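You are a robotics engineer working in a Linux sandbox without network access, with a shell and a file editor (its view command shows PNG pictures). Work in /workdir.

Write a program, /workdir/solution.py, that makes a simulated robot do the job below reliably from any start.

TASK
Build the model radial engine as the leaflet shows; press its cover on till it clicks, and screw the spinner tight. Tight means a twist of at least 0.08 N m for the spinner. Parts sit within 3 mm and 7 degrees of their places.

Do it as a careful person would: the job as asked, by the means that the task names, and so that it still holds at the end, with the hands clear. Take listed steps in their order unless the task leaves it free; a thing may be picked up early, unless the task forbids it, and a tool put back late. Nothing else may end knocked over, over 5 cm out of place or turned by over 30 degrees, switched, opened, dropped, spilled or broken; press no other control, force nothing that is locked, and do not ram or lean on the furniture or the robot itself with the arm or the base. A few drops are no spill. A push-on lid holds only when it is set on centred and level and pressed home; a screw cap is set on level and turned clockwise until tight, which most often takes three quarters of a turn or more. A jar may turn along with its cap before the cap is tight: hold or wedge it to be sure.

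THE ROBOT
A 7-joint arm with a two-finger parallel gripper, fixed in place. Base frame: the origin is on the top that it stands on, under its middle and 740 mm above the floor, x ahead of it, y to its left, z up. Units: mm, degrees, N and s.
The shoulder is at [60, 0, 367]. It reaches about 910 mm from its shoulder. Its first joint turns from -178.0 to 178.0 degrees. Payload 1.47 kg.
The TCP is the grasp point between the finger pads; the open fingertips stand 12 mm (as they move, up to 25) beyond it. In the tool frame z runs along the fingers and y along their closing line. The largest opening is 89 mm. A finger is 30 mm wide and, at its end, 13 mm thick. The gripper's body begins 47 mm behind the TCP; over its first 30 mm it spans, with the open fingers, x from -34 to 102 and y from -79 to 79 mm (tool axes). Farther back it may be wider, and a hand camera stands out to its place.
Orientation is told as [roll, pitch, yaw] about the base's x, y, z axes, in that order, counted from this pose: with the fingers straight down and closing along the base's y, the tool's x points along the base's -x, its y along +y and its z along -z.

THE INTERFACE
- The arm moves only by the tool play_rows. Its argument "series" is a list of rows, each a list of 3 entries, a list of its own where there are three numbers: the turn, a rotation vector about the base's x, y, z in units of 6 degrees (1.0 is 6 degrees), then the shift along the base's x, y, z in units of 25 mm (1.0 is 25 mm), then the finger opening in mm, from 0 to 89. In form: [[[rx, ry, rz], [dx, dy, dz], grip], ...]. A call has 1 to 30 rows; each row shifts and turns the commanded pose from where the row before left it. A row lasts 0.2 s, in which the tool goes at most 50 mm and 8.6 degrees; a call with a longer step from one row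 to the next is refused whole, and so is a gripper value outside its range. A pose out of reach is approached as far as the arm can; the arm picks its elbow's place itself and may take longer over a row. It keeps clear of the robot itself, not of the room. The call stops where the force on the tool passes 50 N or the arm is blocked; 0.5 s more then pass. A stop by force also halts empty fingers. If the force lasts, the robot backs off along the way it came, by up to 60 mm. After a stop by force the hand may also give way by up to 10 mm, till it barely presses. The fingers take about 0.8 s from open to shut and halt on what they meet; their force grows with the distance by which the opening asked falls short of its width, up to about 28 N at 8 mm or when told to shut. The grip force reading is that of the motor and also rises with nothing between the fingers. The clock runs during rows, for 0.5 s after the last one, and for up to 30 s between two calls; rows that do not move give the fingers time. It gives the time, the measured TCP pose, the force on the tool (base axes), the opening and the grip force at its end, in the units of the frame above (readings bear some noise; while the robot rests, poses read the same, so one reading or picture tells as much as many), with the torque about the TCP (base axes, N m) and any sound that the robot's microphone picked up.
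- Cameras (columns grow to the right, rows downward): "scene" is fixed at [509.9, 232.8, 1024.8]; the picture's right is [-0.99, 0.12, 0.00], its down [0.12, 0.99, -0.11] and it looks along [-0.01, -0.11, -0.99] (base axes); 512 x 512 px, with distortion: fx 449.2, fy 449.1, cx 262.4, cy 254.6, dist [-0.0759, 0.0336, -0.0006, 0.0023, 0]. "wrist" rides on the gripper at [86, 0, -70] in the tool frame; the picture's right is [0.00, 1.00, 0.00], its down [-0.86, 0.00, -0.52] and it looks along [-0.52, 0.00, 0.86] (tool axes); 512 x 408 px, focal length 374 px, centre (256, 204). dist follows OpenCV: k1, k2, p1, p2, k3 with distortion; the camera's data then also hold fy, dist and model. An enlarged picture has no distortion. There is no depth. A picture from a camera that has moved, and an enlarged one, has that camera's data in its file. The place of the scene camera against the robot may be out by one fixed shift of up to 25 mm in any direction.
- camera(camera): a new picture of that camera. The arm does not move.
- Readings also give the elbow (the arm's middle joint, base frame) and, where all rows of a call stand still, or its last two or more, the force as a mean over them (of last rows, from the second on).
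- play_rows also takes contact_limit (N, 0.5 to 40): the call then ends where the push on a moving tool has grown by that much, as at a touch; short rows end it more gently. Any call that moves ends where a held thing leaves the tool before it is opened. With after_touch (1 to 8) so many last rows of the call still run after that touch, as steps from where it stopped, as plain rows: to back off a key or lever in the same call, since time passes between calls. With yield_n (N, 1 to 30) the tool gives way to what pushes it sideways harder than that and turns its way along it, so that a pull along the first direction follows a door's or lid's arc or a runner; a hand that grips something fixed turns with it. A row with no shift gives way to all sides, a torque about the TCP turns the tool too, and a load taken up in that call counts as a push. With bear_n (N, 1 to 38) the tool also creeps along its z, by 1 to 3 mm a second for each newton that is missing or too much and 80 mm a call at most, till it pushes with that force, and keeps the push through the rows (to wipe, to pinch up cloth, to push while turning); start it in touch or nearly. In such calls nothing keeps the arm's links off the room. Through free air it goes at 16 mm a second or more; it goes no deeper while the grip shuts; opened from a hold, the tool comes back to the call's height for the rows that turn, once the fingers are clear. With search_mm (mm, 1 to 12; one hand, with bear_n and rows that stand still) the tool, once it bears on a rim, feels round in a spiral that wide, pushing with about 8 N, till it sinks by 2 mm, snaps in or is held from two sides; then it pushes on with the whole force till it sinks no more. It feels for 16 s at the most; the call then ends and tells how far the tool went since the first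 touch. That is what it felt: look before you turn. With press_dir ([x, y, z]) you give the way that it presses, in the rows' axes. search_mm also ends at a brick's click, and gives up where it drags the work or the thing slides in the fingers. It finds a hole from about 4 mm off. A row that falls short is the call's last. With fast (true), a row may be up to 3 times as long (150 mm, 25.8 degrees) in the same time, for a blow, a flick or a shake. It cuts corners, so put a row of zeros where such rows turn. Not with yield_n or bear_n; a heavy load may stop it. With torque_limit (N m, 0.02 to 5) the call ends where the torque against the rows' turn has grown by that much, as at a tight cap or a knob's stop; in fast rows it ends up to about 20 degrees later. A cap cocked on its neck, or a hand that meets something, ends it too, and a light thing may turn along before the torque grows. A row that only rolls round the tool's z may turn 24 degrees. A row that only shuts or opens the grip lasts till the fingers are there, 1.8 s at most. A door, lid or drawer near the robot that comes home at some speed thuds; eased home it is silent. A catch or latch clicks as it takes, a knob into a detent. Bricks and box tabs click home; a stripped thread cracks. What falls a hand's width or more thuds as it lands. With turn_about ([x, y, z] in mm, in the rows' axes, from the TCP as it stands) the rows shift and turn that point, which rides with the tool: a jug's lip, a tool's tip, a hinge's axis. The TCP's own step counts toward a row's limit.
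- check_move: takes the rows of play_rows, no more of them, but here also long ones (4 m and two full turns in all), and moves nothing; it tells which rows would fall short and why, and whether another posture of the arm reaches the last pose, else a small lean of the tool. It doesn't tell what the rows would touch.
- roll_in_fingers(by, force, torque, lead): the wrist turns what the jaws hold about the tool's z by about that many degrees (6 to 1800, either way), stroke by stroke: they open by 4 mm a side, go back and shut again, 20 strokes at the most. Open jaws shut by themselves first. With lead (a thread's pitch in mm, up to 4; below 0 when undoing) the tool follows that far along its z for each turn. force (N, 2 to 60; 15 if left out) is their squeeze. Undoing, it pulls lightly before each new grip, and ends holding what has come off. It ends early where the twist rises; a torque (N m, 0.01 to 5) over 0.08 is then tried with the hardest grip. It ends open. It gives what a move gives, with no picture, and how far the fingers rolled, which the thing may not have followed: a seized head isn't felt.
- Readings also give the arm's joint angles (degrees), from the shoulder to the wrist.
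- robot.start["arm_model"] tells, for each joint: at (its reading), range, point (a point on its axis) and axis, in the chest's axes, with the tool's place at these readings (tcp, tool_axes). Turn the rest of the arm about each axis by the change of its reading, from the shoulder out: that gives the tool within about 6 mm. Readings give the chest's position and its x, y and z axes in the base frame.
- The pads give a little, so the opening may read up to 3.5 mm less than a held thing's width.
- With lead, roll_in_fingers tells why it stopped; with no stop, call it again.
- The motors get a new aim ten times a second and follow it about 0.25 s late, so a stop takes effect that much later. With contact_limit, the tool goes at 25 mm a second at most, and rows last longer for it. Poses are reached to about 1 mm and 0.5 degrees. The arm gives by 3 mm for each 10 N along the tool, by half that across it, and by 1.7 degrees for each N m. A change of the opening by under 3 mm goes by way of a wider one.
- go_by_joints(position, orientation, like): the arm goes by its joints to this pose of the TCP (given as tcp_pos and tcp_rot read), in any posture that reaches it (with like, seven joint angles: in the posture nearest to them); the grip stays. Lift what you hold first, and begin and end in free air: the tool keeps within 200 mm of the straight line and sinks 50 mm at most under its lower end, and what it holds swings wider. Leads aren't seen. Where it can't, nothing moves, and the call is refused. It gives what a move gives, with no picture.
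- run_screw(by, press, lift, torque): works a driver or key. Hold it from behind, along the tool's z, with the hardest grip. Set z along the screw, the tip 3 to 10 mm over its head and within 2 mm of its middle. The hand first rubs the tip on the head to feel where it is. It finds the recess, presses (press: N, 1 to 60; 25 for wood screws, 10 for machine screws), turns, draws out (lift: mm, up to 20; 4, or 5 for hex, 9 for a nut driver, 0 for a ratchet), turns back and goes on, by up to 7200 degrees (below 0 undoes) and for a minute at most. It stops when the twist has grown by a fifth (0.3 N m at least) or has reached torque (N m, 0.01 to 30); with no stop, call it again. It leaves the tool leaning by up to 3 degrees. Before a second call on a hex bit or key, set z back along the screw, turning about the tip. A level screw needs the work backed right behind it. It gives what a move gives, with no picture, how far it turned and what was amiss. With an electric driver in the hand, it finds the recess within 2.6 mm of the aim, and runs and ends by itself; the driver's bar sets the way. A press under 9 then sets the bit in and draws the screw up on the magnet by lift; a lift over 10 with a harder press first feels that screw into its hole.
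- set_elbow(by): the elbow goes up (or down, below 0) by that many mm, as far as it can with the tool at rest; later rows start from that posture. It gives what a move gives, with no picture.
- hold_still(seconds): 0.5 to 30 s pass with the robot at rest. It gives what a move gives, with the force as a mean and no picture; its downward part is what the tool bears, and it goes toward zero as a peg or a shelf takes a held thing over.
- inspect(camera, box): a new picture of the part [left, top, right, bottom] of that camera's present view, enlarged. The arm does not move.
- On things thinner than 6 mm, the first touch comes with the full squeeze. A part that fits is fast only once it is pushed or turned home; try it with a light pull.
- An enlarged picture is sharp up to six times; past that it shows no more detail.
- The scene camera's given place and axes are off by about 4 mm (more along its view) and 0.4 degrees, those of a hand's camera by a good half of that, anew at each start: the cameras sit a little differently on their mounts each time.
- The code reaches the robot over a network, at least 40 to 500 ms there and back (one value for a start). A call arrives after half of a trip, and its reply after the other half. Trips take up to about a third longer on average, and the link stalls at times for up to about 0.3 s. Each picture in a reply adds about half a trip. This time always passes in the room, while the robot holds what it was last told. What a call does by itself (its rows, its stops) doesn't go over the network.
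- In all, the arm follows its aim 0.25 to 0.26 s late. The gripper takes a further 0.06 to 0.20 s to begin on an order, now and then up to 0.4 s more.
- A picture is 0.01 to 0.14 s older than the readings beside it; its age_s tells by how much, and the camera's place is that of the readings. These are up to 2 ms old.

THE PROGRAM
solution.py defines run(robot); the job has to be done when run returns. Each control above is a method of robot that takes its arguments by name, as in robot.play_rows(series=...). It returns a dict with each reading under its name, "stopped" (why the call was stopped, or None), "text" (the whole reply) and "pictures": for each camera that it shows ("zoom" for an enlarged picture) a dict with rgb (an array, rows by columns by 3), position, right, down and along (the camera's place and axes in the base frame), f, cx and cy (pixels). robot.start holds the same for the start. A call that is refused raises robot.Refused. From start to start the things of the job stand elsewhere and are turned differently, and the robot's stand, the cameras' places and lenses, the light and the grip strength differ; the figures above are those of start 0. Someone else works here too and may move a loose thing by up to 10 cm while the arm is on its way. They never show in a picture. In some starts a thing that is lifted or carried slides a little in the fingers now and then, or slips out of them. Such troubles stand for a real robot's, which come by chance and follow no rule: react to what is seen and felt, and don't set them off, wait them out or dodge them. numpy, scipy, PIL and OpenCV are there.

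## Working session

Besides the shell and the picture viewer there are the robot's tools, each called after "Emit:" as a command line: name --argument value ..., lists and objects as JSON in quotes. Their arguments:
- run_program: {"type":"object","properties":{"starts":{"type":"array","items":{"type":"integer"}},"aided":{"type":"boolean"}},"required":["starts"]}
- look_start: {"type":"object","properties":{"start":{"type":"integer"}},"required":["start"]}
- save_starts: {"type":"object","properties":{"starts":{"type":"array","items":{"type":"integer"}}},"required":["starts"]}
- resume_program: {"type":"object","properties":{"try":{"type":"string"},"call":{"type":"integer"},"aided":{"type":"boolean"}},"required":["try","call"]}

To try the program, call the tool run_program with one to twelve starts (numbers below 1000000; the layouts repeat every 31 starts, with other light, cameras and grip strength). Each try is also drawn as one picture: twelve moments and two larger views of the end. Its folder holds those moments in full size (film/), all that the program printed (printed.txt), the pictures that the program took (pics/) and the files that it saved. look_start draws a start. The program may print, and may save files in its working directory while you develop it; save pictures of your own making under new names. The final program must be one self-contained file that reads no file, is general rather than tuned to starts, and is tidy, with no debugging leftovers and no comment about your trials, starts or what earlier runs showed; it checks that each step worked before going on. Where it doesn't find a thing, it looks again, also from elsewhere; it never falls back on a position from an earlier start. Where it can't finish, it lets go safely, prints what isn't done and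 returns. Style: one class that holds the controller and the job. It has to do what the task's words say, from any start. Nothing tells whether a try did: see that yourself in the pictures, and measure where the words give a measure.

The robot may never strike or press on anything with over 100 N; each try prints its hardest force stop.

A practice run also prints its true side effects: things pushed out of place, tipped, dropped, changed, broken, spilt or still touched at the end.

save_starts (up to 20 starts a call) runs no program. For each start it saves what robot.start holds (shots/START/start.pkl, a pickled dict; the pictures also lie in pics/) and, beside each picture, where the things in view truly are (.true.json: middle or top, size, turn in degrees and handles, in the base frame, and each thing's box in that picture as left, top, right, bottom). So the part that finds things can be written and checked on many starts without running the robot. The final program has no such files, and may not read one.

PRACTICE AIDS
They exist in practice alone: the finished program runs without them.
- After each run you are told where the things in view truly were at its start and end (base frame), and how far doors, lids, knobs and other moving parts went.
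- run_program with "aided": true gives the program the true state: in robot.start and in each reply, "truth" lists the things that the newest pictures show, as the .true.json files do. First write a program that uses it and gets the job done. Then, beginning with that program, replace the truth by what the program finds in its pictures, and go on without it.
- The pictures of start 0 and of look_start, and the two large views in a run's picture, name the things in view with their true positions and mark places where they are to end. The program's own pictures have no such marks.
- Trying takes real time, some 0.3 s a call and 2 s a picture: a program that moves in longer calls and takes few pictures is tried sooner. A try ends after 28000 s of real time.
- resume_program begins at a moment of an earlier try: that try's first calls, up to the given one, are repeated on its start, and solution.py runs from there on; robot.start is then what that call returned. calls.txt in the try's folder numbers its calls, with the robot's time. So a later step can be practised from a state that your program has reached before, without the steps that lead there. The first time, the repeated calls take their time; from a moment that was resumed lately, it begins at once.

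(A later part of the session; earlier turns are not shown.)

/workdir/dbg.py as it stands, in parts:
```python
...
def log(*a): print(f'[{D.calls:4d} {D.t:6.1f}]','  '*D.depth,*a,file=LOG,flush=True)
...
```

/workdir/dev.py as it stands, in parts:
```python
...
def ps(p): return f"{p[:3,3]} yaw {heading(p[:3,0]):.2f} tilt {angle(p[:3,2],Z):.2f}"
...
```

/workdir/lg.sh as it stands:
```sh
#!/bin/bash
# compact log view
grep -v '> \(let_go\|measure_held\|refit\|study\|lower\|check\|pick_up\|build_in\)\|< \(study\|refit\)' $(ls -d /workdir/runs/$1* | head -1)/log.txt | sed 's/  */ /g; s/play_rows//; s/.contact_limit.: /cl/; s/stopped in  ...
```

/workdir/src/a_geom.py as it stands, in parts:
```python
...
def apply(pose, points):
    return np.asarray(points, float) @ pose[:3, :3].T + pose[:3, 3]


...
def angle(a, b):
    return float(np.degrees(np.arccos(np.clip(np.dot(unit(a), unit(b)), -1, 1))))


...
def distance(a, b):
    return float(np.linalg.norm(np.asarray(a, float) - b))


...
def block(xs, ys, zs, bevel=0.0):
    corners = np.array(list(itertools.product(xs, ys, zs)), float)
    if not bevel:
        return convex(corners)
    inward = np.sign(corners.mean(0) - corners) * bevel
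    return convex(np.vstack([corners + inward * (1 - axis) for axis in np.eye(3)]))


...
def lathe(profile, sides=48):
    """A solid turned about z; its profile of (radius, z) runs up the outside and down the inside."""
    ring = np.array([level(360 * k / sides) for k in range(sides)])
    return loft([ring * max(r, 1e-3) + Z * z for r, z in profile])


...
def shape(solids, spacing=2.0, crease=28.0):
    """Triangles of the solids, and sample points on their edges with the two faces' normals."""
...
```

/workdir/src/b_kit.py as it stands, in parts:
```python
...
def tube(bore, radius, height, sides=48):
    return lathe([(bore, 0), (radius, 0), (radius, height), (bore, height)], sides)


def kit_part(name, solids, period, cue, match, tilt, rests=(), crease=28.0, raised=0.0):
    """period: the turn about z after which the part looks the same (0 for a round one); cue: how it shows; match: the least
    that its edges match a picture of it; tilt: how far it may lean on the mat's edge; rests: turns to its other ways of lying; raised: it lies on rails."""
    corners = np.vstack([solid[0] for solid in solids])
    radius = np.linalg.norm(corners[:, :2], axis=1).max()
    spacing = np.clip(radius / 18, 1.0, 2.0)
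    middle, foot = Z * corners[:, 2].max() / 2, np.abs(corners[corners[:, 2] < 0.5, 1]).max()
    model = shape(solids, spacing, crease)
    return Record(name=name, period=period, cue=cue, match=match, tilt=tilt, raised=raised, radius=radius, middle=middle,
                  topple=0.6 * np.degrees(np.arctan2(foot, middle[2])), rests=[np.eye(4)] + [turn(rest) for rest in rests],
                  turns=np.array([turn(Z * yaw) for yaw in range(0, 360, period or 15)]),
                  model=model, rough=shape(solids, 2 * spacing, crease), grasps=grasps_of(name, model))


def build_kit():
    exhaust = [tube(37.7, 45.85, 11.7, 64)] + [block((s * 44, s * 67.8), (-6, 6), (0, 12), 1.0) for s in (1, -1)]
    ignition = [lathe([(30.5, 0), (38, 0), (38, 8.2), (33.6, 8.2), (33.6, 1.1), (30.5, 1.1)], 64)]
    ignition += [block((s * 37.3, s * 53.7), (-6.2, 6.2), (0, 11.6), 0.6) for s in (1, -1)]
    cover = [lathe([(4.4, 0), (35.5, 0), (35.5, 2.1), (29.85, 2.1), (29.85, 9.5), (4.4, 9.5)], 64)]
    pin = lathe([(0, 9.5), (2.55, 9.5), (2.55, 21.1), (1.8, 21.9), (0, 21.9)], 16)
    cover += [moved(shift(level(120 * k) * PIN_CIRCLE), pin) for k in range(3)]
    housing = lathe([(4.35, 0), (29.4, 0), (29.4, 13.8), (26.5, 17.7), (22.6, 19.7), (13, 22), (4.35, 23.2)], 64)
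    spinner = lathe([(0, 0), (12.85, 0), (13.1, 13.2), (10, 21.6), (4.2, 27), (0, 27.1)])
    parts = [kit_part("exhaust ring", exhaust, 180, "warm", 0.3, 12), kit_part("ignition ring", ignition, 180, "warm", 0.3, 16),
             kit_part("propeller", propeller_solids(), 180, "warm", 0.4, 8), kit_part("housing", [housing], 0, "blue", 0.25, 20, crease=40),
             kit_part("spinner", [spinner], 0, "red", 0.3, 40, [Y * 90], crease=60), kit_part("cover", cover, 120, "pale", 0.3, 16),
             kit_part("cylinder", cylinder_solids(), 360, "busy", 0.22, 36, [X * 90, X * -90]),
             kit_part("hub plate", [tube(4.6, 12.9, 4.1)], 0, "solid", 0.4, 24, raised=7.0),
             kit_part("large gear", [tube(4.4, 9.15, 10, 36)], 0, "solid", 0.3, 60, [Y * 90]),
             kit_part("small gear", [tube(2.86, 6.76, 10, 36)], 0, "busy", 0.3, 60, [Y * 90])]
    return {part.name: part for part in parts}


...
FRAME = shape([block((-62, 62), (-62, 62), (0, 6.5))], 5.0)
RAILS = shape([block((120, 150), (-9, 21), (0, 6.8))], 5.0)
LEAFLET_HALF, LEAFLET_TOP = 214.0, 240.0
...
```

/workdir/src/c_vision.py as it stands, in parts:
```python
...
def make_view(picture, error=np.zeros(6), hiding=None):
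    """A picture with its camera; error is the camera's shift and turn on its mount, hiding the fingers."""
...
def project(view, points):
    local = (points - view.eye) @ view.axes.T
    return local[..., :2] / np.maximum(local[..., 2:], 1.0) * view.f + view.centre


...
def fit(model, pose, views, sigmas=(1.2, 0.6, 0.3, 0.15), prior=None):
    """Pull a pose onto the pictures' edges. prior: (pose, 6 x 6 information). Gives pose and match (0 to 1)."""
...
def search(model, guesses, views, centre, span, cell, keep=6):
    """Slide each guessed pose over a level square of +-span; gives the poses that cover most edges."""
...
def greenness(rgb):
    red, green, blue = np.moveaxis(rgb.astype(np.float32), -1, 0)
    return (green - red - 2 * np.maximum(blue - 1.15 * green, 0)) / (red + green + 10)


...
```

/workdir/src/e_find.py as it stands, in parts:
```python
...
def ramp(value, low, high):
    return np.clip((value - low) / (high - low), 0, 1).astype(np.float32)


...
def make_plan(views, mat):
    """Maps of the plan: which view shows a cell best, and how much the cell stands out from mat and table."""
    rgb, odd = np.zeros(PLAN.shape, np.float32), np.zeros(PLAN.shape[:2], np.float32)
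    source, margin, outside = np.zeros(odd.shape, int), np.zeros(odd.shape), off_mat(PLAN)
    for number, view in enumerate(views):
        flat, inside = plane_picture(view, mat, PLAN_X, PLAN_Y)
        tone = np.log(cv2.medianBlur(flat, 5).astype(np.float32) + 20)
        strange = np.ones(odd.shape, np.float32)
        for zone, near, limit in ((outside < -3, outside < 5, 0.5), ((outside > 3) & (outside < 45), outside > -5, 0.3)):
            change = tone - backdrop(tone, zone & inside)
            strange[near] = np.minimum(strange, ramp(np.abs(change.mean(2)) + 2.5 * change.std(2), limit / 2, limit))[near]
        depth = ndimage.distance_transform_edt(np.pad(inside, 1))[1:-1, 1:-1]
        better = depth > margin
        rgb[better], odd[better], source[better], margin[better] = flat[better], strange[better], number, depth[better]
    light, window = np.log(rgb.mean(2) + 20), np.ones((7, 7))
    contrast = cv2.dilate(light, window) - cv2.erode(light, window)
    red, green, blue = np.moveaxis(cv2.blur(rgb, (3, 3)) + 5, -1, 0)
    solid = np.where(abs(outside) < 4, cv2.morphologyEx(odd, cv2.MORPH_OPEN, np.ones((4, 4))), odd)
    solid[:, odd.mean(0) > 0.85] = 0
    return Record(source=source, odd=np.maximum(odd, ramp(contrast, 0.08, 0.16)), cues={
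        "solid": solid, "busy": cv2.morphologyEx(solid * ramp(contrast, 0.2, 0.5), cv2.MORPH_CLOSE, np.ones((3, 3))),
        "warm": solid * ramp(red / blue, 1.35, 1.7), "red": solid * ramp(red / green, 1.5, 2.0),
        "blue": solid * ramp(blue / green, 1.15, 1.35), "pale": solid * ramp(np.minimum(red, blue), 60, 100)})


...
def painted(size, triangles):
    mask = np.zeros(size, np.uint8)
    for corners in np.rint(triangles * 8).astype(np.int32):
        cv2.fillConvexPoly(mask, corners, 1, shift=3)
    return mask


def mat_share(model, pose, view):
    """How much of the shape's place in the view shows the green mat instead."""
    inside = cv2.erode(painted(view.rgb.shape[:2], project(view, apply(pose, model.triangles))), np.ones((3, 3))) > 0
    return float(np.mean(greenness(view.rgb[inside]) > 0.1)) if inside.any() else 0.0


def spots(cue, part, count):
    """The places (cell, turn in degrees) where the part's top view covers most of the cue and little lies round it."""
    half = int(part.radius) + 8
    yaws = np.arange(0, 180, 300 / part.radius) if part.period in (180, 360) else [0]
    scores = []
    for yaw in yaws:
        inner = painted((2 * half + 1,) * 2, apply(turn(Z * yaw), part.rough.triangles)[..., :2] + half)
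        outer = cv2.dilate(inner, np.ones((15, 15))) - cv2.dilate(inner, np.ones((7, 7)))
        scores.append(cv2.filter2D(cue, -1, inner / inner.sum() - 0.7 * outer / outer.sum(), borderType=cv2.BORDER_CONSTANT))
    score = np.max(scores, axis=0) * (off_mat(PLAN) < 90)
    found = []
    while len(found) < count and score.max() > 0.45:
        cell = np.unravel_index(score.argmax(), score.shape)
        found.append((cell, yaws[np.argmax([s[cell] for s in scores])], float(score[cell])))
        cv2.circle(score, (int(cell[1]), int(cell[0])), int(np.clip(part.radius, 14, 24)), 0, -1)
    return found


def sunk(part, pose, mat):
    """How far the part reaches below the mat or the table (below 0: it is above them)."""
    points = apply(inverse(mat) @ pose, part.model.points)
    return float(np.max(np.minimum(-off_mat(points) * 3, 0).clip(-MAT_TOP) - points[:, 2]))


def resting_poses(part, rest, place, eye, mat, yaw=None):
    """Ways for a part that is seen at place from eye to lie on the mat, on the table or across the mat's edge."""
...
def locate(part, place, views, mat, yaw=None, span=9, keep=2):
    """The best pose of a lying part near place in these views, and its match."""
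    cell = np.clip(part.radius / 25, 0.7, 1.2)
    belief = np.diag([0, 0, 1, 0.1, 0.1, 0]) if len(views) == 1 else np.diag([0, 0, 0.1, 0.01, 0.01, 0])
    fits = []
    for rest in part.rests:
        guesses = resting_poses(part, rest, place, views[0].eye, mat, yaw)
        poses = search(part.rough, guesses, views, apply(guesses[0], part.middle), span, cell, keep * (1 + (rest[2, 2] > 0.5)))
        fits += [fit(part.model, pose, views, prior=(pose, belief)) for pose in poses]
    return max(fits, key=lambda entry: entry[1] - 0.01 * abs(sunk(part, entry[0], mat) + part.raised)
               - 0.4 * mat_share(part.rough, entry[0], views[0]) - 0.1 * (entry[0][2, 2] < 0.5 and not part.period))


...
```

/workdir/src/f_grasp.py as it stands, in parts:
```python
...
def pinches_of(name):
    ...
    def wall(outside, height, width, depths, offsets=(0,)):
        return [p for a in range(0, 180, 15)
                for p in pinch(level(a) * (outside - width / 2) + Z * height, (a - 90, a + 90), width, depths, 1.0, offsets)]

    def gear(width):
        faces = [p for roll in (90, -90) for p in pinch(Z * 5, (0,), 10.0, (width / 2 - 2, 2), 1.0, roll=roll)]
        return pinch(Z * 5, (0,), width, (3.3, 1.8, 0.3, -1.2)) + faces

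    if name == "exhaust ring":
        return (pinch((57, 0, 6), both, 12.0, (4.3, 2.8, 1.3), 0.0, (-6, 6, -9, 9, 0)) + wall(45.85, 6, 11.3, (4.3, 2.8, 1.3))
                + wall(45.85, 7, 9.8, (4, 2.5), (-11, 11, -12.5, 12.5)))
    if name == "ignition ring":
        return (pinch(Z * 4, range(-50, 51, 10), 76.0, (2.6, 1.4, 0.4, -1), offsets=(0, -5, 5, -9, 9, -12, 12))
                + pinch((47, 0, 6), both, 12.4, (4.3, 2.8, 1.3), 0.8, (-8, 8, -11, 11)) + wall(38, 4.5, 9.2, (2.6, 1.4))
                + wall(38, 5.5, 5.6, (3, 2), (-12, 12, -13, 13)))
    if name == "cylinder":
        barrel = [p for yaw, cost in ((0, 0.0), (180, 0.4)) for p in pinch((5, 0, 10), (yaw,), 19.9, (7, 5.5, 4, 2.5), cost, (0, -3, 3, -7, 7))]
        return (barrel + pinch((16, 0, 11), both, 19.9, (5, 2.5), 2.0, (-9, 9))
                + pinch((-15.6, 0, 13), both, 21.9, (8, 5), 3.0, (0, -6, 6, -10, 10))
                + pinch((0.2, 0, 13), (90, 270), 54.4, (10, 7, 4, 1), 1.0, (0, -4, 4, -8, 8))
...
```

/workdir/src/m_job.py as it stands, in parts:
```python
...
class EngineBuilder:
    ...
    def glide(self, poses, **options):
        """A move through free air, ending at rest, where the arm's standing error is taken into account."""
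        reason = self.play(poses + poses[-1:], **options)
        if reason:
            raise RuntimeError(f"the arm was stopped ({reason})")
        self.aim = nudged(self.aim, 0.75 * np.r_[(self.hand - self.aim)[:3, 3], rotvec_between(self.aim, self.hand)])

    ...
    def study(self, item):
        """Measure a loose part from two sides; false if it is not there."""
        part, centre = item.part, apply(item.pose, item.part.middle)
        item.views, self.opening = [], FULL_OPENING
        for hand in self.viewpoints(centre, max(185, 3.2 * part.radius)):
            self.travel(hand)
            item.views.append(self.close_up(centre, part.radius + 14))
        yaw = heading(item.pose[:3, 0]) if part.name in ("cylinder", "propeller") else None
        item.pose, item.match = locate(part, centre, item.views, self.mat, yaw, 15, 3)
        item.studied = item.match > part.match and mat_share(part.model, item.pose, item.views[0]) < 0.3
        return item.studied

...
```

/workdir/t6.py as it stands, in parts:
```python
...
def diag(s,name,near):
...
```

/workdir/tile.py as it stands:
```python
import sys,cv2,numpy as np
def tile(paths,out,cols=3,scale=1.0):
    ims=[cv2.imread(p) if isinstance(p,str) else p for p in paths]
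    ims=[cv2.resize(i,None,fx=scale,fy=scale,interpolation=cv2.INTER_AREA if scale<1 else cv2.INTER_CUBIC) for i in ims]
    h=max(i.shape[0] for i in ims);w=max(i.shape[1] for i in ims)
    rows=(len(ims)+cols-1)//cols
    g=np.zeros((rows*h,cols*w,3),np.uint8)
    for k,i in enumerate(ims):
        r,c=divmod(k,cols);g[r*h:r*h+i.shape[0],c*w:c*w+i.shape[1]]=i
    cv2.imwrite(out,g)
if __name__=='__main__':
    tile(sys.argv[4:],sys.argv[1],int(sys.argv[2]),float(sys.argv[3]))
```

View /tmp/a.png

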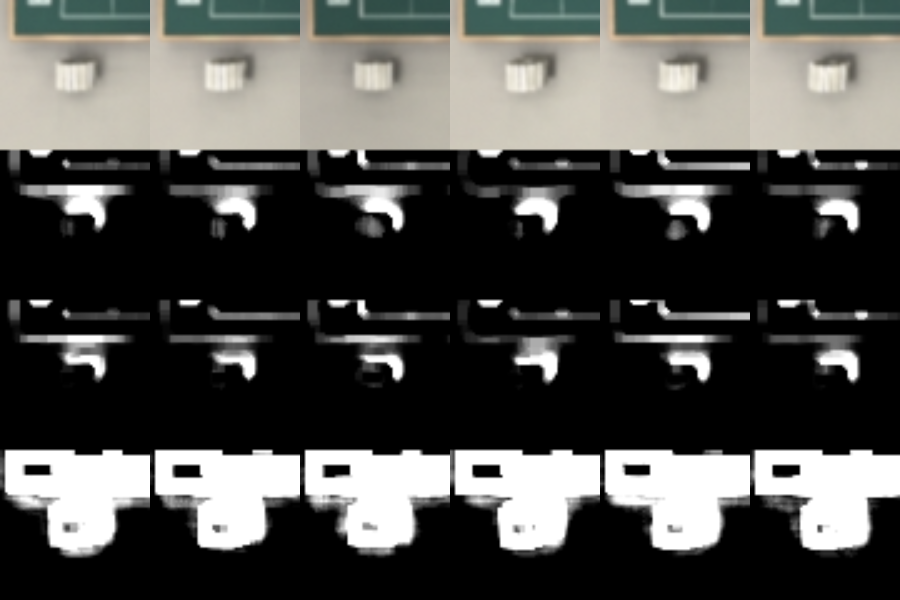

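```bash
cd /workdir && python3 - <<'E'
p='src/b_kit.py'; s=open(p).read()
s=s.replace('''def kit_part(''','''def gear(bore, radius):
    """Its faces show the teeth's mean radius, its flanks their tips."""
    return lathe([(bore, 0), (radius, 0), (radius + 0.7, 1.6), (radius + 0.7, 8.4), (radius, 10), (bore, 10)], 36)


def kit_part(''')
s=s.replace('[tube(4.4, 9.15, 10, 36)]','[gear(4.4, 9.15)]').replace('[tube(2.86, 6.76, 10, 36)]','[gear(2.86, 6.76)]')
s=s.replace("RAILS = shape([block((120, 150), (-9, 21), (0, 6.8))], 5.0)","RAILS = shape([block((127, 143), (-4, 16), (0, 6.8))], 5.0)")
open(p,'w').write(s)
p='src/e_find.py'; s=open(p).read()
a=s.index('def mat_share'); b=s.index('def spots')
s=s[:a]+'''def mat_share(model, pose, view):
    """How much of the shape's place in the view shows the green mat instead."""
    inside = cv2.erode(painted(view.rgb.shape[:2], project(view, apply(pose, model.triangles))), np.ones((3, 3))) > 0
    return float(np.mean(greenness(view.rgb[inside]) > 0.1)) if inside.any() else 0.0


def overflow(model, pose, view):
    """How much of the band just outside the shape's place in the view is covered with edges."""
    outside = ndimage.distance_transform_edt(1 - painted(view.rgb.shape[:2], project(view, apply(pose, model.triangles))))
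    band = abs(outside * distance(pose[:3, 3], view.eye) / view.f - 2.5) < 1.5
    steps = cv2.morphologyEx(view.tone.mean(2), cv2.MORPH_GRADIENT, np.ones((3, 3)))
    return float(ramp(steps[band], 5, 12).mean()) if band.any() else 0.0


'''+s[b:]
open(p,'w').write(s)
E
cat > t9.py <<'E'
from dev import *
import sys
KIT=build_kit()
def load_study(f):
    d=pickle.load(open(f,'rb')); V=[make_view(p,d['err'],h) for p,h in d['views']]; return d,V
def cands(part,place,views,mat,yaw=None,span=9,keep=2):
    cell = np.clip(part.radius / 25, 0.7, 1.2); belief=np.diag([0, 0, 0.1, 0.01, 0.01, 0]); fits=[]
    for rest in part.rests:
        guesses = resting_poses(part, rest, place, views[0].eye, mat, yaw)
        poses = search(part.rough, guesses, views, apply(guesses[0], part.middle), span, cell, keep * 3)
        fits += [fit(part.model, pose, views, prior=(pose, belief)) for pose in poses]
    return fits
if __name__=='__main__':
  for f in ['runs/027_start74/study0443.pkl','runs/027_start74/study0495.pkl']+sorted(glob.glob('runs/026_start4[13]/study*.pkl')):
    d,V=load_study(f)
    if 'gear' not in d['name']: continue
    part=KIT[d['name']]; mat=d['args'][0]; print(f,d['name'],ps(d['out'][0]),round(d['out'][1],2))
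    F=cands(part,d['place'],V,*d['args']); last=[]
    for p,m in sorted(F,key=lambda e:-e[1]):
        if any(distance(p[:3,3],q[:3,3])<.4 and angle(p[:3,2],q[:3,2])<3 for q in last): continue
        last.append(p)
        if len(last)<5: print('   ',apply(p,part.middle),p[:3,2],f'm {m:.2f} ov {np.mean([overflow(part.rough,p,v) for v in V]):.2f} sunk {sunk(part,p,mat):.1f}')
E
python3 t9.py
```

```text
runs/027_start74/study0443.pkl small gear [828.43 179.73   7.44] yaw -114.54 tilt 91.17 0.5
    [833.43 179.01   7.42] [-1.   -0.01  0.02] m 0.50 ov 0.05 sunk 0.1
    [833.43 179.01   7.41] [ 1.    0.01 -0.02] m 0.50 ov 0.05 sunk 0.1
    [833.08 176.86   7.95] [ 0.11 -0.99 -0.  ] m 0.26 ov 0.07 sunk -0.5
    [833.08 176.84   8.04] [-0.11  0.99 -0.  ] m 0.26 ov 0.07 sunk -0.6
runs/027_start74/study0495.pkl small gear [834.81 172.3    7.1 ] yaw 101.91 tilt 88.99 0.42
    [833.49 178.95   7.6 ] [ 1.    0.01 -0.  ] m 0.46 ov 0.05 sunk -0.1
    [833.49 178.95   7.6 ] [-1.   -0.01  0.  ] m 0.46 ov 0.05 sunk -0.1
    [834.09 177.28   7.81] [-0.02  1.    0.02] m 0.40 ov 0.10 sunk -0.3
    [834.49 177.3    7.08] [ 0.04 -1.   -0.02] m 0.36 ov 0.10 sunk 0.4
runs/026_start41/study0054.pkl small gear [451.57 338.4    0.23] yaw -0.73 tilt 1.62 0.4
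    [451.24 338.39   5.16] [ 0.01 -0.02  1.  ] m 0.35 ov 0.01 sunk -0.0
    [452.27 337.89   7.71] [-0.7   0.71  0.06] m 0.11 ov 0.07 sunk -0.1
    [452.61 338.37   7.61] [-0.93  0.37 -0.03] m 0.11 ov 0.06 sunk -0.1
    [452.6  338.38   7.61] [ 0.93 -0.37  0.03] m 0.11 ov 0.06 sunk -0.1
runs/026_start41/study0060.pkl large gear [399.1  309.93   6.26] yaw 7.50 tilt 47.95 0.31
    [398.54 313.59   9.75] [-0.15  0.73  0.67] m 0.33 ov 0.09 sunk 0.4
    [397.72 308.38   9.7 ] [0.   1.   0.06] m 0.20 ov 0.12 sunk 10.3
    [398.97 308.91   9.32] [-0.11  0.99  0.03] m 0.16 ov 0.11 sunk 10.5
    [398.92 308.86   9.21] [ 0.11 -0.99 -0.03] m 0.16 ov 0.11 sunk 10.7
runs/026_start43/study0072.pkl large gear [ 507.83 -120.17    5.83] yaw -3.64 tilt 40.85 0.45
    [ 507.58 -123.4     9.77] [-0.04 -0.66  0.75] m 0.46 ov 0.21 sunk 0.0
    [ 524.   -110.38    6.62] [-0.04 -1.   -0.03] m 0.32 ov 0.16 sunk 13.0
    [ 523.89 -110.42    6.96] [0.04 1.   0.02] m 0.31 ov 0.16 sunk 12.6
    [ 507.8  -123.81    9.09] [-0.08 -0.45  0.89] m 0.19 ov 0.21 sunk -0.4
runs/026_start43/study0078.pkl small gear [335.09 201.71  10.25] yaw -2.75 tilt 0.30 0.43
    [335.07 201.78  15.28] [ 0. -0.  1.] m 0.41 ov 0.11 sunk -0.3
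    [334.38 198.2    7.9 ] [ 0.66 -0.75 -0.02] m 0.19 ov 0.17 sunk 9.6
    [333.08 199.35   6.27] [-0.85  0.53  0.02] m 0.19 ov 0.18 sunk 11.3
    [334.43 198.24   7.98] [-0.66  0.75  0.02] m 0.18 ov 0.17 sunk 9.5
runs/026_start43/study0084.pkl small gear [838.86 179.32   6.97] yaw 87.82 tilt 90.06 0.49
    [833.84 178.54   7.11] [ 1.    0.01 -0.  ] m 0.55 ov 0.09 sunk 0.4
    [833.84 178.54   7.13] [-1.   -0.01  0.  ] m 0.55 ov 0.09 sunk 0.3
    [833.33 176.01   6.04] [-0.07  1.   -0.02] m 0.28 ov 0.08 sunk 1.5
    [834.01 176.17   7.52] [-0.1   0.99 -0.03] m 0.28 ov 0.09 sunk 0.0
```

```bash
cd /workdir && grep -h 'locate small' runs/027_start73/log.txt | sed 's/  */ /g' | cut -c1-110; python3 - <<'E'
import json,glob
for f in glob.glob('/workdir/shots/11/pics/*.true.json'):
    d=json.load(open(f))
    for t in (d if isinstance(d,list) else d['things']):
        if 'gear' in t['name'] and 'hous' not in t['name']: print(t)
E
python3 tile.py /tmp/a.png 3 0.75 $(for c in $(grep -h 'locate small' runs/027_start73/log.txt | sed 's/^\[ *\([0-9]*\).*/\1/'); do ls runs/027_start73/ov0${c}_*study* ; done)
```

```text
[ 371 606.1] locate small gear [ 188.66 -306.25 10.04] yaw 0.2 tilt 0.6 m 0.47 off [ 1.08 -0.23 -0.16] sunk 0.
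[ 398 645.9] locate small gear [ 276.16 -228.45 9.85] yaw -0.5 tilt 0.1 m 0.48 off [ 0.07 -0.15 -0.4 ] sunk 0.
[ 426 691.6] locate small gear [ 621.57 -423.82 -0.53] yaw -0.7 tilt 0.8 m 0.43 off [ 0.34 0.31 -0.72] sunk 0.
{'name': 'large gear', 'centre': [415.0, -404.0, 15.0], 'size': [19.0, 19.0, 10.0], 'yaw': -94.0, 'tilt': 0, 'foot_top_z': [10.0, 20.0], 'box': [181, 269, 199, 287]}
{'name': 'small gear', 'centre': [621.0, -424.0, 5.0], 'size': [14.0, 14.0, 10.0], 'yaw': -176.0, 'tilt': 180, 'foot_top_z': [0.0, 10.0], 'box': [185, 372, 196, 384]}
{'name': 'small gear', 'centre': [276.0, -229.0, 15.0], 'size': [14.0, 14.0, 10.0], 'yaw': -167.0, 'tilt': 0, 'foot_top_z': [10.0, 20.0], 'box': [345, 163, 363, 182]}
{'name': 'small gear', 'centre': [188.0, -307.0, 15.0], 'size': [14.0, 14.0, 10.0], 'yaw': 71.0, 'tilt': 0, 'foot_top_z': [10.0, 20.0], 'box': [269, 72, 287, 92]}
{'name': 'large gear', 'centre': [415.0, -404.0, 15.0], 'size': [19.0, 19.0, 10.0], 'yaw': -94.0, 'tilt': 0, 'foot_top_z': [10.0, 20.0], 'box': [241, 293, 251, 303]}
{'name': 'small gear', 'centre': [621.0, -424.0, 5.0], 'size': [14.0, 14.0, 10.0], 'yaw': -176.0, 'tilt': 180, 'foot_top_z': [0.0, 10.0], 'box': [225, 396, 232, 405]}
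{'name': 'small gear', 'centre': [276.0, -229.0, 15.0], 'size': [14.0, 14.0, 10.0], 'yaw': -167.0, 'tilt': 0, 'foot_top_z': [10.0, 20.0], 'box': [331, 235, 338, 244]}
{'name': 'small gear', 'centre': [188.0, -307.0, 15.0], 'size': [14.0, 14.0, 10.0], 'yaw': 71.0, 'tilt': 0, 'foot_top_z': [10.0, 20.0], 'box': [296, 195, 303, 203]}
```

View /tmp/a.png

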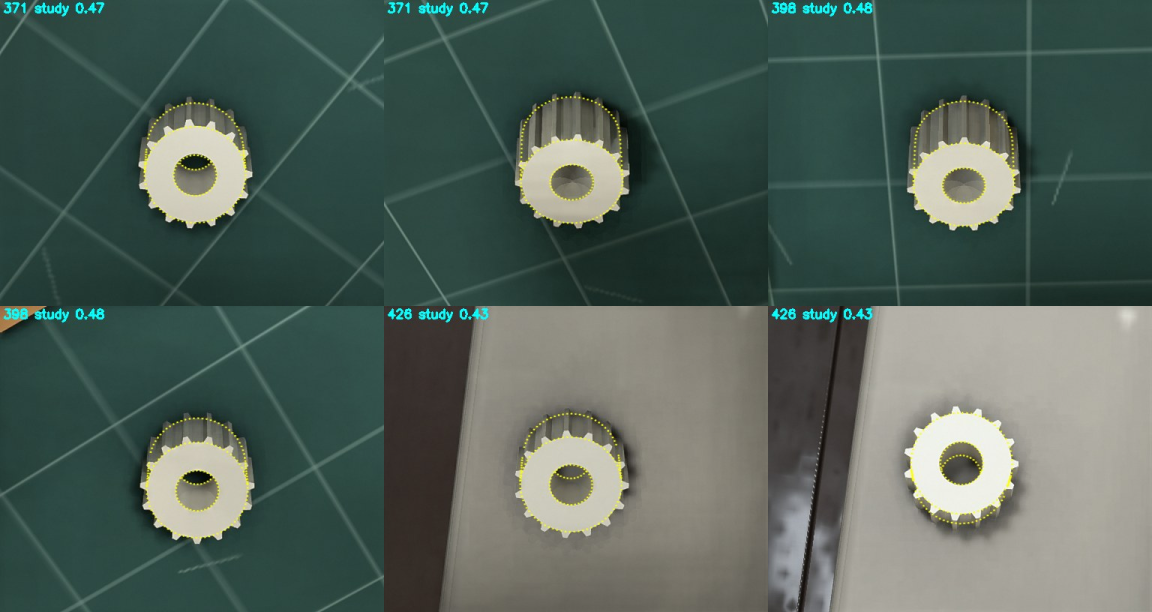

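```bash
cd /workdir && cat > an.py <<'E'
"""an.py RUNPREFIX [-v]: anomalies of a batch"""
import sys,glob,re,numpy as np
num=lambda s:[float(x) for x in re.findall(r'-?\d+\.?\d*',s)]
for r in sorted(glob.glob(f'/workdir/runs/{sys.argv[1]}*')):
    try: L=open(r+'/log.txt').read().split('\n')
    except Exception: continue
    out=[]; cur=''; fmax=(0,''); stages=0; post=0
    for l in L:
        m=re.match(r'\[ *(\d+) +([\d.]+)\] *(.*)',l)
        if not m: continue
        c,t,x=m.groups(); x=re.sub(' +',' ',x)
        if x.startswith('> fetch'): cur=x[8:]
        if x.startswith('> stage'): stages+=1
        if x.startswith('> set_posture'): post+=1
        if x.startswith('!!') and not x.startswith(('!! fetch',)): out.append(f'{c} {cur}: '+x[3:].replace('RuntimeError','').replace('; the commanded pose is now the measured one','')[:110])
        if x.startswith('> put_down') or x.startswith('> drag') or x.startswith('NOTE'): out.append(f'{c} {cur}: {x[:100]}')
        if x.startswith('< lower_onto'):
            v=num(x)[0]
            if v>(4.5 if cur in('cover','spinner') else 1.6) or v<-2: out.append(f'{c} {cur}: short {v:.1f}')
        if x.startswith('SEAT'):
            v=num(x)
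            if max(abs(v[0]),abs(v[1]))>1.2 or abs(v[2])>1.9 or v[4]>3.5 or max(v[5:])<0.22 or (abs(v[3])>4 and cur in('cylinder','exhaust ring','ignition ring','cover','propeller')): out.append(f'{c} {cur}: {x}')
        if x.startswith('locate'):
            mm=float(re.search(r' m ([\d.]+)',x).group(1))
            if mm<(0.25 if 'cyl' in x else 0.33): out.append(f'{c} {x[:100]}')
        if x.startswith('fit refit') :
            v=num(x)
            if max(abs(v[1]),abs(v[2]))>1.3 or v[-1]<0.17: out.append(f'{c} {cur}: {x}')
        if 'heard' in x and 'snap' not in x: out.append(f'{c} {cur}: '+x[x.index('heard'):][:80])
        f=re.search(r' F (\[.*?\])',x)
        if f and cur!='cover':
            v=np.linalg.norm(num(f.group(1))); fmax=max(fmax,(round(v,1),c+' '+cur))
    print(r.split('/')[-1],'stages',stages,'postures',post,'Fmax',float(fmax[0]),fmax[1])
    for o in out[:int(sys.argv[2]) if len(sys.argv)>2 else 8]: print('    ',o)
E
python3 an.py 027 7; ./lg.sh 027_start66 200 | grep -B6 -A3 'arm was blocked' | cut -c1-220 | head -14
```

```text
027_start62 stages 0 postures 1 Fmax 6.6 388 small gear
     251 cylinder: short 1.7
     355 locate small gear [394.41 175.02 16.59] yaw -86.1 tilt 94.6 m 0.23 off [-12.83 -4.5 0.88] sunk 0.93 
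027_start64 stages 5 postures 1 Fmax 12.7 187 cylinder
     315 locate cylinder [160.11 123.13 5.27] yaw 150.1 tilt 19.9 m 0.16 off [ 0.28 11.22 -2.15] sunk 1.27 gr
     540 large gear: short -2.1
     615 hub plate: pick_up ('the fingers missed the hub plate')
     642 hub plate: pick_up ('the fingers missed the hub plate')
     669 hub plate: pick_up ('the fingers missed the hub plate')
     696 hub plate: pick_up ('the fingers missed the hub plate')
     715 locate hub plate [478.33 -52.58 15.91] yaw -3.1 tilt 4.3 m 0.24 off [-0.41 -0.73 -0.93] sunk -4.94 g
027_start66 stages 4 postures 1 Fmax 7.3 144 cylinder
     260 cylinder: short 1.9
     277 cylinder: pick_up ("the arm was stopped (stopped in row 3: the arm was blocked (arm near the robot's body))")
     523 large gear: short 25.1
     577 propeller: pick_up ('the fingers missed the propeller')
027_start71 stages 3 postures 1 Fmax 7.6 626 spinner
     540 hub plate: pick_up ('the fingers missed the hub plate')
     567 hub plate: pick_up ('the fingers missed the hub plate')
027_start73 stages 1 postures 1 Fmax 9.6 81 cylinder
     185 cylinder: pick_up ('the cylinder is not where it was')
     463 large gear: pick_up ('the arm was stopped (stopped in row 9: the held thing left the tool)')
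     559 propeller: short 13.1
     586 hub plate: pick_up ('the fingers missed the hub plate')
027_start74 stages 4 postures 2 Fmax 5.3 193 cylinder
     98 cylinder: short 1.7
     450 small gear: pick_up ('the small gear is not where it was')
     503 small gear: pick_up ('the fingers missed the small gear')
[267 419.8] SEAT [-0.01 0.07 0.98] yaw 0.0 tilt 1.6 [0.38, 0.38, 0.23, 0.24]
[267 419.8] > fetch cylinder
[273 426.5] locate cylinder [183.38 202.41 10.5] yaw -93.2 tilt 0.4 m 0.34 off [-0.37 0.16 1.05] sunk -0.28 green 0.03
[273 426.5] plan cylinder STAGE cost 5.8 (1.9) w54.4 o11 [238. 58. 39. 9. 5. 119.] [394. 66. 38. 1. 10. 174.] tcp in part [0.2 2.67 28.15] cam [0. 0.98 -0.17] t1.7
[276 433.3] fit pick_up 1 d [0.48 0.07 -0.1] [0.04 0.1 0.3] m 0.31
[276 433.3] fit pick_up 3 d [0.1 0.13 -0.02] [0.21 -0.03 0.03] m 0.30
[277 435.0]  9 {cl6} | stopped in row 3: the arm was blocked (a p [193.6, 201.7, 92.6] F [0.0, -0.5, 0.5] w 64.7 stops so far: 1
[277 435.0] !! pick_up RuntimeError("the arm was stopped (stopped in row 3: the arm was blocked (arm near the robot's body); the commanded pose is now the measured one)")
[277 435.0] > recover
[278 436.6] > survey
[290 445.1] ignit 703,267 t1 m61; prope 280,113 t1 m72; housi 677,415 t17 m63; spinn 573,434 t1 m72; cover 285,208 t1 m58; cylin 184,202 t3 m33; hub p 476,135 t4 m76; small 547,204 t3 m45; small 385,1
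```

```bash
cd /workdir && ./lg.sh 027_start66 200 | sed -n '/^\[290/,/picked/p' | cut -c1-200 | tail -n +2; ./lg.sh 027_start66 200 | grep -B1 '^\[267\|picked' | grep picked | sed -n '8,12p'; echo; ./lg.sh 027_start66 170 | sed -n '/^\[51[0-9]/,/^\[533/p' | grep -v 'locate\|pick_up' | head -30; ./lg.sh 027_start73 170 | sed -n '/^\[549/,/^\[566/p' | head -24
```

```text
[296 471.1] locate cylinder [183.49 202.49 10.49] yaw -93.2 tilt 0.4 m 0.33 off [-0.41 0.35 1.09] sunk -0.29 green 0.03
[296 471.1] plan cylinder STAGE cost 5.8 (1.9) w54.4 o11 [238. 58. 39. 9. 5. 119.] [394. 66. 38. 1. 10. 174.] tcp in part [0.2 2.67 28.15] cam [0. 0.98 -0.17] t1.7
[296 471.1] plan cylinder STAGE cost 5.9 (2.0) w54.4 o11 [236. 59. 36. 9. 5. 118.] [389. 66. 36. 1. 10. 174.] tcp in part [0.2 -1.79 25.89] cam [0. 0.98 -0.17] t1.7
[296 471.1] plan cylinder STAGE cost 5.9 (1.9) w54.4 o11 [238. 58. 39. 9. 5. 119.] [391. 66. 40. 0. 1. 174.] tcp in part [0.2 2.67 28.15] cam [0. 0.98 -0.17] t1.7
[296 471.1] plan cylinder STAGE cost 6.0 (2.1) w54.4 o11 [240. 57. 38. 9. 5. 120.] [398. 66. 37. 1. 10. 174.] tcp in part [0.2 6.61 27.45] cam [0. 0.98 -0.17] t1.7
[296 471.1] plan cylinder STAGE cost 6.1 (2.0) w54.4 o11 [236. 59. 36. 9. 5. 118.] [387. 66. 37. 0. 1. 174.] tcp in part [0.2 -1.79 25.89] cam [0. 0.98 -0.17] t1.7
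[296 471.1] plan cylinder STAGE cost 6.1 (2.2) w54.4 o11 [239. 58. 42. 9. 5. 119.] [394. 66. 41. 1. 10. 174.] tcp in part [0.2 3.19 31.1] cam [0. 0.98 -0.17] t1.7
[296 471.1] plan cylinder STAGE cost 11.3 (2.2) w54.4 o11 [238. 58. 39. 9. 5. 299.] [389. 66. 38. -1. -10. 174.] tcp in part [0.2 2.67 28.15] cam [-0. -0.98 0.17] t1.7
[299 480.4] fit pick_up 1 d [0.01 -0.34 -0.02] [-0.02 0.1 0.15] m 0.34
[299 480.4] fit pick_up 3 d [-0.1 -0.16 -0.07] [-0.07 0.27 0.1] m 0.30
[303 489.6] picked w 54.8 [-52 27 86 166 -47 29 -97]
[220 354.9] picked w 20.0 [22 52 20 81 -21 51 31]
[249 397.4] picked w 20.1 [-38 -21 116 151 26 32 39]
[303 489.6] picked w 54.8 [-52 27 86 166 -47 29 -97]
[323 524.2] picked w 20.1 [71 15 -3 144 2 21 97]
[350 562.9] picked w 60.2 [56 4 -12 162 3 14 10]

[512 788.6] picked w 18.7 [55 45 -39 104 39 45 -21]
[515 791.4] hfit [-0.34 -0.52 0.01] [0. 0. 0.01] 0.44
[515 791.4] hfit [-0.02 -0.34 0.38] [0.12 -0.15 0.01] 0.44
[516 791.4] fit refit_engine 1 d [0.02 -0.17 0.] [0. 0. -0.14] m 0.39
[518 796.4]  22 {cl6} | STOP13 p [470.8, 270.4, 139.6] F [-0.5, 0.3, 0.2] w 18.7 stops so far: 1
[519 797.6]  3 {} | p [471.0, 270.2, 139.5] F [-2.4, -1.3, 4.4] w 18.7 mean force: [-2.46, -0.54, 4.83] stops so far: 1
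[520 798.8]  3 {} | p [471.0, 270.2, 139.5] F [-1.8, -0.9, 3.8] w 18.7 mean force: [-2.23, -0.88, 4.78] stops so far: 1
[521 800.0]  3 {} | p [471.0, 270.2, 139.5] F [-0.8, -0.6, 4.5] w 18.7 mean force: [-0.84, 0.15, 3.59] stops so far: 1
[522 801.3]  3 {} | p [470.9, 270.2, 139.5] F [-0.3, -0.8, 3.0] w 18.7 mean force: [0.4, -0.83, 3.61] stops so far: 1
[523 802.5]  3 {} | p [470.9, 270.3, 139.5] F [0.2, -1.2, 4.4] w 18.7 mean force: [0.1, -0.54, 3.61] stops so far: 1
[523 802.5] < lower_onto 25.13834831059809
[525 804.7] hfit [0.36 -0.17 0.] [-0. 0.01 0.02] 0.42
[525 804.7] hfit [0.51 -0.09 0.24] [-0.14 0.32 0.01] 0.44
[526 804.7] fit refit_engine 1 d [0.07 0.01 0.] [0. -0. -0.16] m 0.39
[528 809.6]  21 {cl6} | STOP12 p [470.7, 270.7, 139.5] F [0.2, -0.1, -0.2] w 18.7 stops so far: 1
[529 810.9]  3 {} | p [470.8, 270.3, 137.0] F [-0.6, 0.0, 0.0] w 18.7 mean force: [-0.57, -0.18, 0.36] stops so far: 1
[530 813.5]  10 {cl6} | p [470.1, 270.5, 113.5] F [0.2, 0.2, 0.6] w 18.7 stops so far: 1
[530 813.5] < lower_onto -0.852175792333739
[536 819.1] fit refit_engine 1 d [0.04 0.03 0.] [0. 0. 0.34] m 0.37
[537 819.1] SEAT [-0.04 0.02 0.37] yaw -0.1 tilt 0.3 [0.32, 0.33, 0.11, 0.12]
[537 819.1] > fetch housing
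[543 825.1] plan housing final cost 2.6 (1.7) w58.8 o11 [741. 34. 35. -6. -21. 193.] [485. 33. 104. -2. -30. 176.] tcp in part [6.43 0. 28.14] cam [-0.87 0. 0.5] t0.3
[550 838.1] picked w 58.0 [58 62 -30 77 34 29 -28]
[553 841.4] hfit [0.51 -0.53 0.1] [0.07 -0.01 -0.08] 0.32
[553 841.4] hfit [0.77 -0.12 0.35] [1.09 -0.76 -0.27] 0.54
[554 841.4] fit refit_engine 1 d [0.15 0.38 0.] [0. -0. -0.02] m 0.69
[556 849.1]  26 {cl6} | p [464.3, 267.4, 103.7] F [-0.4, -0.3, 2.1] w 58.0 stops so far: 1
[556 849.1] < lower_onto -0.10308683676714736
[562 856.6] fit refit_engine 1 d [0.04 -0.37 0.] [0. -0. -0.35] m 0.38
[563 856.6] SEAT [0.11 -0.15 0.44] yaw -0.2 tilt 0.3 [0.62, 0.62, 0.61, 0.13]
[549 882.7] hfit [0.47 0.55 -0.03] [0.02 0.04 0.11] 0.58
[549 882.7] hfit [-0. 1.04 -0.77] [0. 0.28 0.09] 0.62
[550 882.7] fit refit_engine 1 d [0.56 -0.36 -0.] [0. 0. -0.06] m 0.58
[554 890.9]  18 {cl6} | STOP13 p [305.6, -346.2, 138.1] F [-0.4, 0.2, -0.4] w 24.0 
[555 892.3]  3 {} | p [305.5, -346.9, 138.2] F [-1.7, 3.1, 7.0] w 24.0 mean force: [-1.82, 4.1, 6.7]
[556 893.6]  3 {} | p [305.4, -347.0, 138.2] F [-0.1, 2.2, 5.6] w 24.0 mean force: [-0.63, 2.68, 5.73]
[557 895.0]  3 {} | p [305.3, -347.0, 138.2] F [0.2, 0.8, 5.1] w 24.0 mean force: [0.66, 1.08, 4.48]
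[558 896.3]  3 {} | p [305.2, -347.0, 138.2] F [0.3, 1.2, 5.2] w 24.0 mean force: [0.48, 1.1, 4.05]
[559 897.6]  3 {} | p [305.2, -347.1, 138.2] F [1.0, 0.7, 5.2] w 24.0 mean force: [0.63, 0.85, 4.25]
[559 897.6] < lower_onto 13.12957959215207
[561 900.0] hfit [-0.23 -0.03 -0.04] [0.02 0.04 -0.08] 0.56
[561 900.0] hfit [-0.75 0.47 -0.81] [0.02 0.36 -0.09] 0.62
[562 900.0] fit refit_engine 1 d [0.06 -0.06 -0.] [0. -0. -0.01] m 0.57
[565 907.9]  18 {cl6} | p [305.2, -346.9, 126.0] F [-1.1, 0.0, 0.1] w 24.0 
[565 907.9] < lower_onto 0.7951703728348178
[571 914.6] fit refit_engine 1 d [-0.53 0.36 0.] [0. 0. 0.06] m 0.44
[572 914.6] SEAT [-0.31 0.14 -0.19] yaw -0.4 tilt 0.5 [0.64, 0.64, 0.63, 0.45]
[572 914.6] > fetch hub plate
[578 922.0] locate hub plate [220.5 -452.86 16.57] yaw -10.1 tilt 1.0 m 0.61 off [0.59 0.26 -0.18] sunk -6.35 green 0.1
[578 922.0] plan hub plate final cost 0.3 (0.3) w25.8 o11 [481. -71. 43. 1. 1. 180.] [433. -54. 137. -0. 0. 175.] tcp in part [0. 0. 26.92] cam [-1. 0. 0.] t0.0
[581 925.5] fit pick_up 1 d [-0.21 0.27 0.01] [0.01 0.02 -0.] m 0.61
[581 925.5] fit pick_up 3 d [-0.05 -0.03 0.41] [0.04 -0.07 -2.18] m 0.56
[586 936.1] !! pick_up RuntimeError('the fingers missed the hub plate')
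[586 936.1] > recover
```

```bash
cd /workdir && cat t2.py && python3 - <<'E'
p='src/e_find.py'; s=open(p).read()
s=s.replace('''    solid[:, odd.mean(0) > 0.85] = 0
    return Record(source=source, odd=np.maximum(odd, ramp(contrast, 0.08, 0.16)), cues={
        "solid": solid, "busy": cv2.morphologyEx(solid * ramp(contrast, 0.2, 0.5), cv2.MORPH_CLOSE, np.ones((3, 3))),
''','''    specks = cv2.erode(cv2.morphologyEx(ramp(contrast, 0.12, 0.22), cv2.MORPH_CLOSE, np.ones((7, 7))), np.ones((9, 9))) * (outside > 7)
    solid[:, odd.mean(0) > 0.85] = specks[:, odd.mean(0) > 0.85] = 0
    busy = cv2.morphologyEx(solid * ramp(contrast, 0.2, 0.5), cv2.MORPH_CLOSE, np.ones((3, 3)))
    return Record(source=source, odd=np.maximum(odd, ramp(contrast, 0.08, 0.16)), cues={
        "solid": np.maximum(solid, 0.8 * specks), "busy": np.maximum(busy, 0.8 * specks),
''')
s=s.replace("span, cell, keep * (1 + (rest[2, 2] > 0.5)))","span, cell, 2 * keep)")
s=s.replace('''    return max(fits, key=lambda entry: entry[1] - 0.01 * abs(sunk(part, entry[0], mat) + part.raised)
               - 0.4 * mat_share(part.rough, entry[0], views[0]) - 0.1 * (entry[0][2, 2] < 0.5 and not part.period))
''','''
    def doubt(pose):
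        return (0.01 * abs(sunk(part, pose, mat) + part.raised) + 0.4 * mat_share(part.rough, pose, views[0])
                + 0.7 * overflow(part.rough, pose, views[-1]) + 0.1 * (pose[2, 2] < 0.5 and not part.period))

    return max(fits, key=lambda entry: entry[1] - doubt(entry[0]))
''')
open(p,'w').write(s)
E
```

```text
from dev import *
import dev,sys
K=build_kit(); ims=[]
NM={'finned cylinder':'cylinder','gear housing':'housing','crankcase cover':'cover'}
for s in [int(a) for a in sys.argv[1:]] or SURV:
    E,V,_=load_survey(s); t=time.time(); dev.VERB=13
    p=make_plan(V,E); lf=find_leaflet(p,E); t1=time.time()-t
    items=find_parts(V,p,E,[(E,FRAME),(lf,LEAFLET),(np.eye(4),STAND)],[(k,{'cylinder':7,'small gear':3}.get(k.name,1)) for k in K.values()],[])
    T=json.load(open(f'shots/{s}/pics/000_scene.true.json'))['things']
    print(s,'leaflet',ps(inverse(E)@lf),round(t1,1),round(time.time()-t,1),len(items))
    for th in T:
        n=NM.get(th['name'],th['name']); c=[i for i in items if i.part.name==n]
        if not c: print('   none',n); continue
        i=min(c,key=lambda i:distance(apply(i.pose,i.part.middle),th['centre'])); d=apply(i.pose,i.part.middle)-th['centre']
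        dy=wrap(heading(i.pose[:3,0])-th['yaw'],min(i.part.period,180)) if i.part.period in(180,360) else 0
        if np.linalg.norm(d)>3 or abs(dy)>5 or abs(th["tilt"]-angle(i.pose[:3,2],Z))>15: print('  ',n,th['centre'],d,round(dy),'tilt',th['tilt'],round(angle(i.pose[:3,2],Z)),round(i.match,2))
    print('   ',' '.join(f"{i.part.name[:2]}{i.match:.2f}" for i in items))
```

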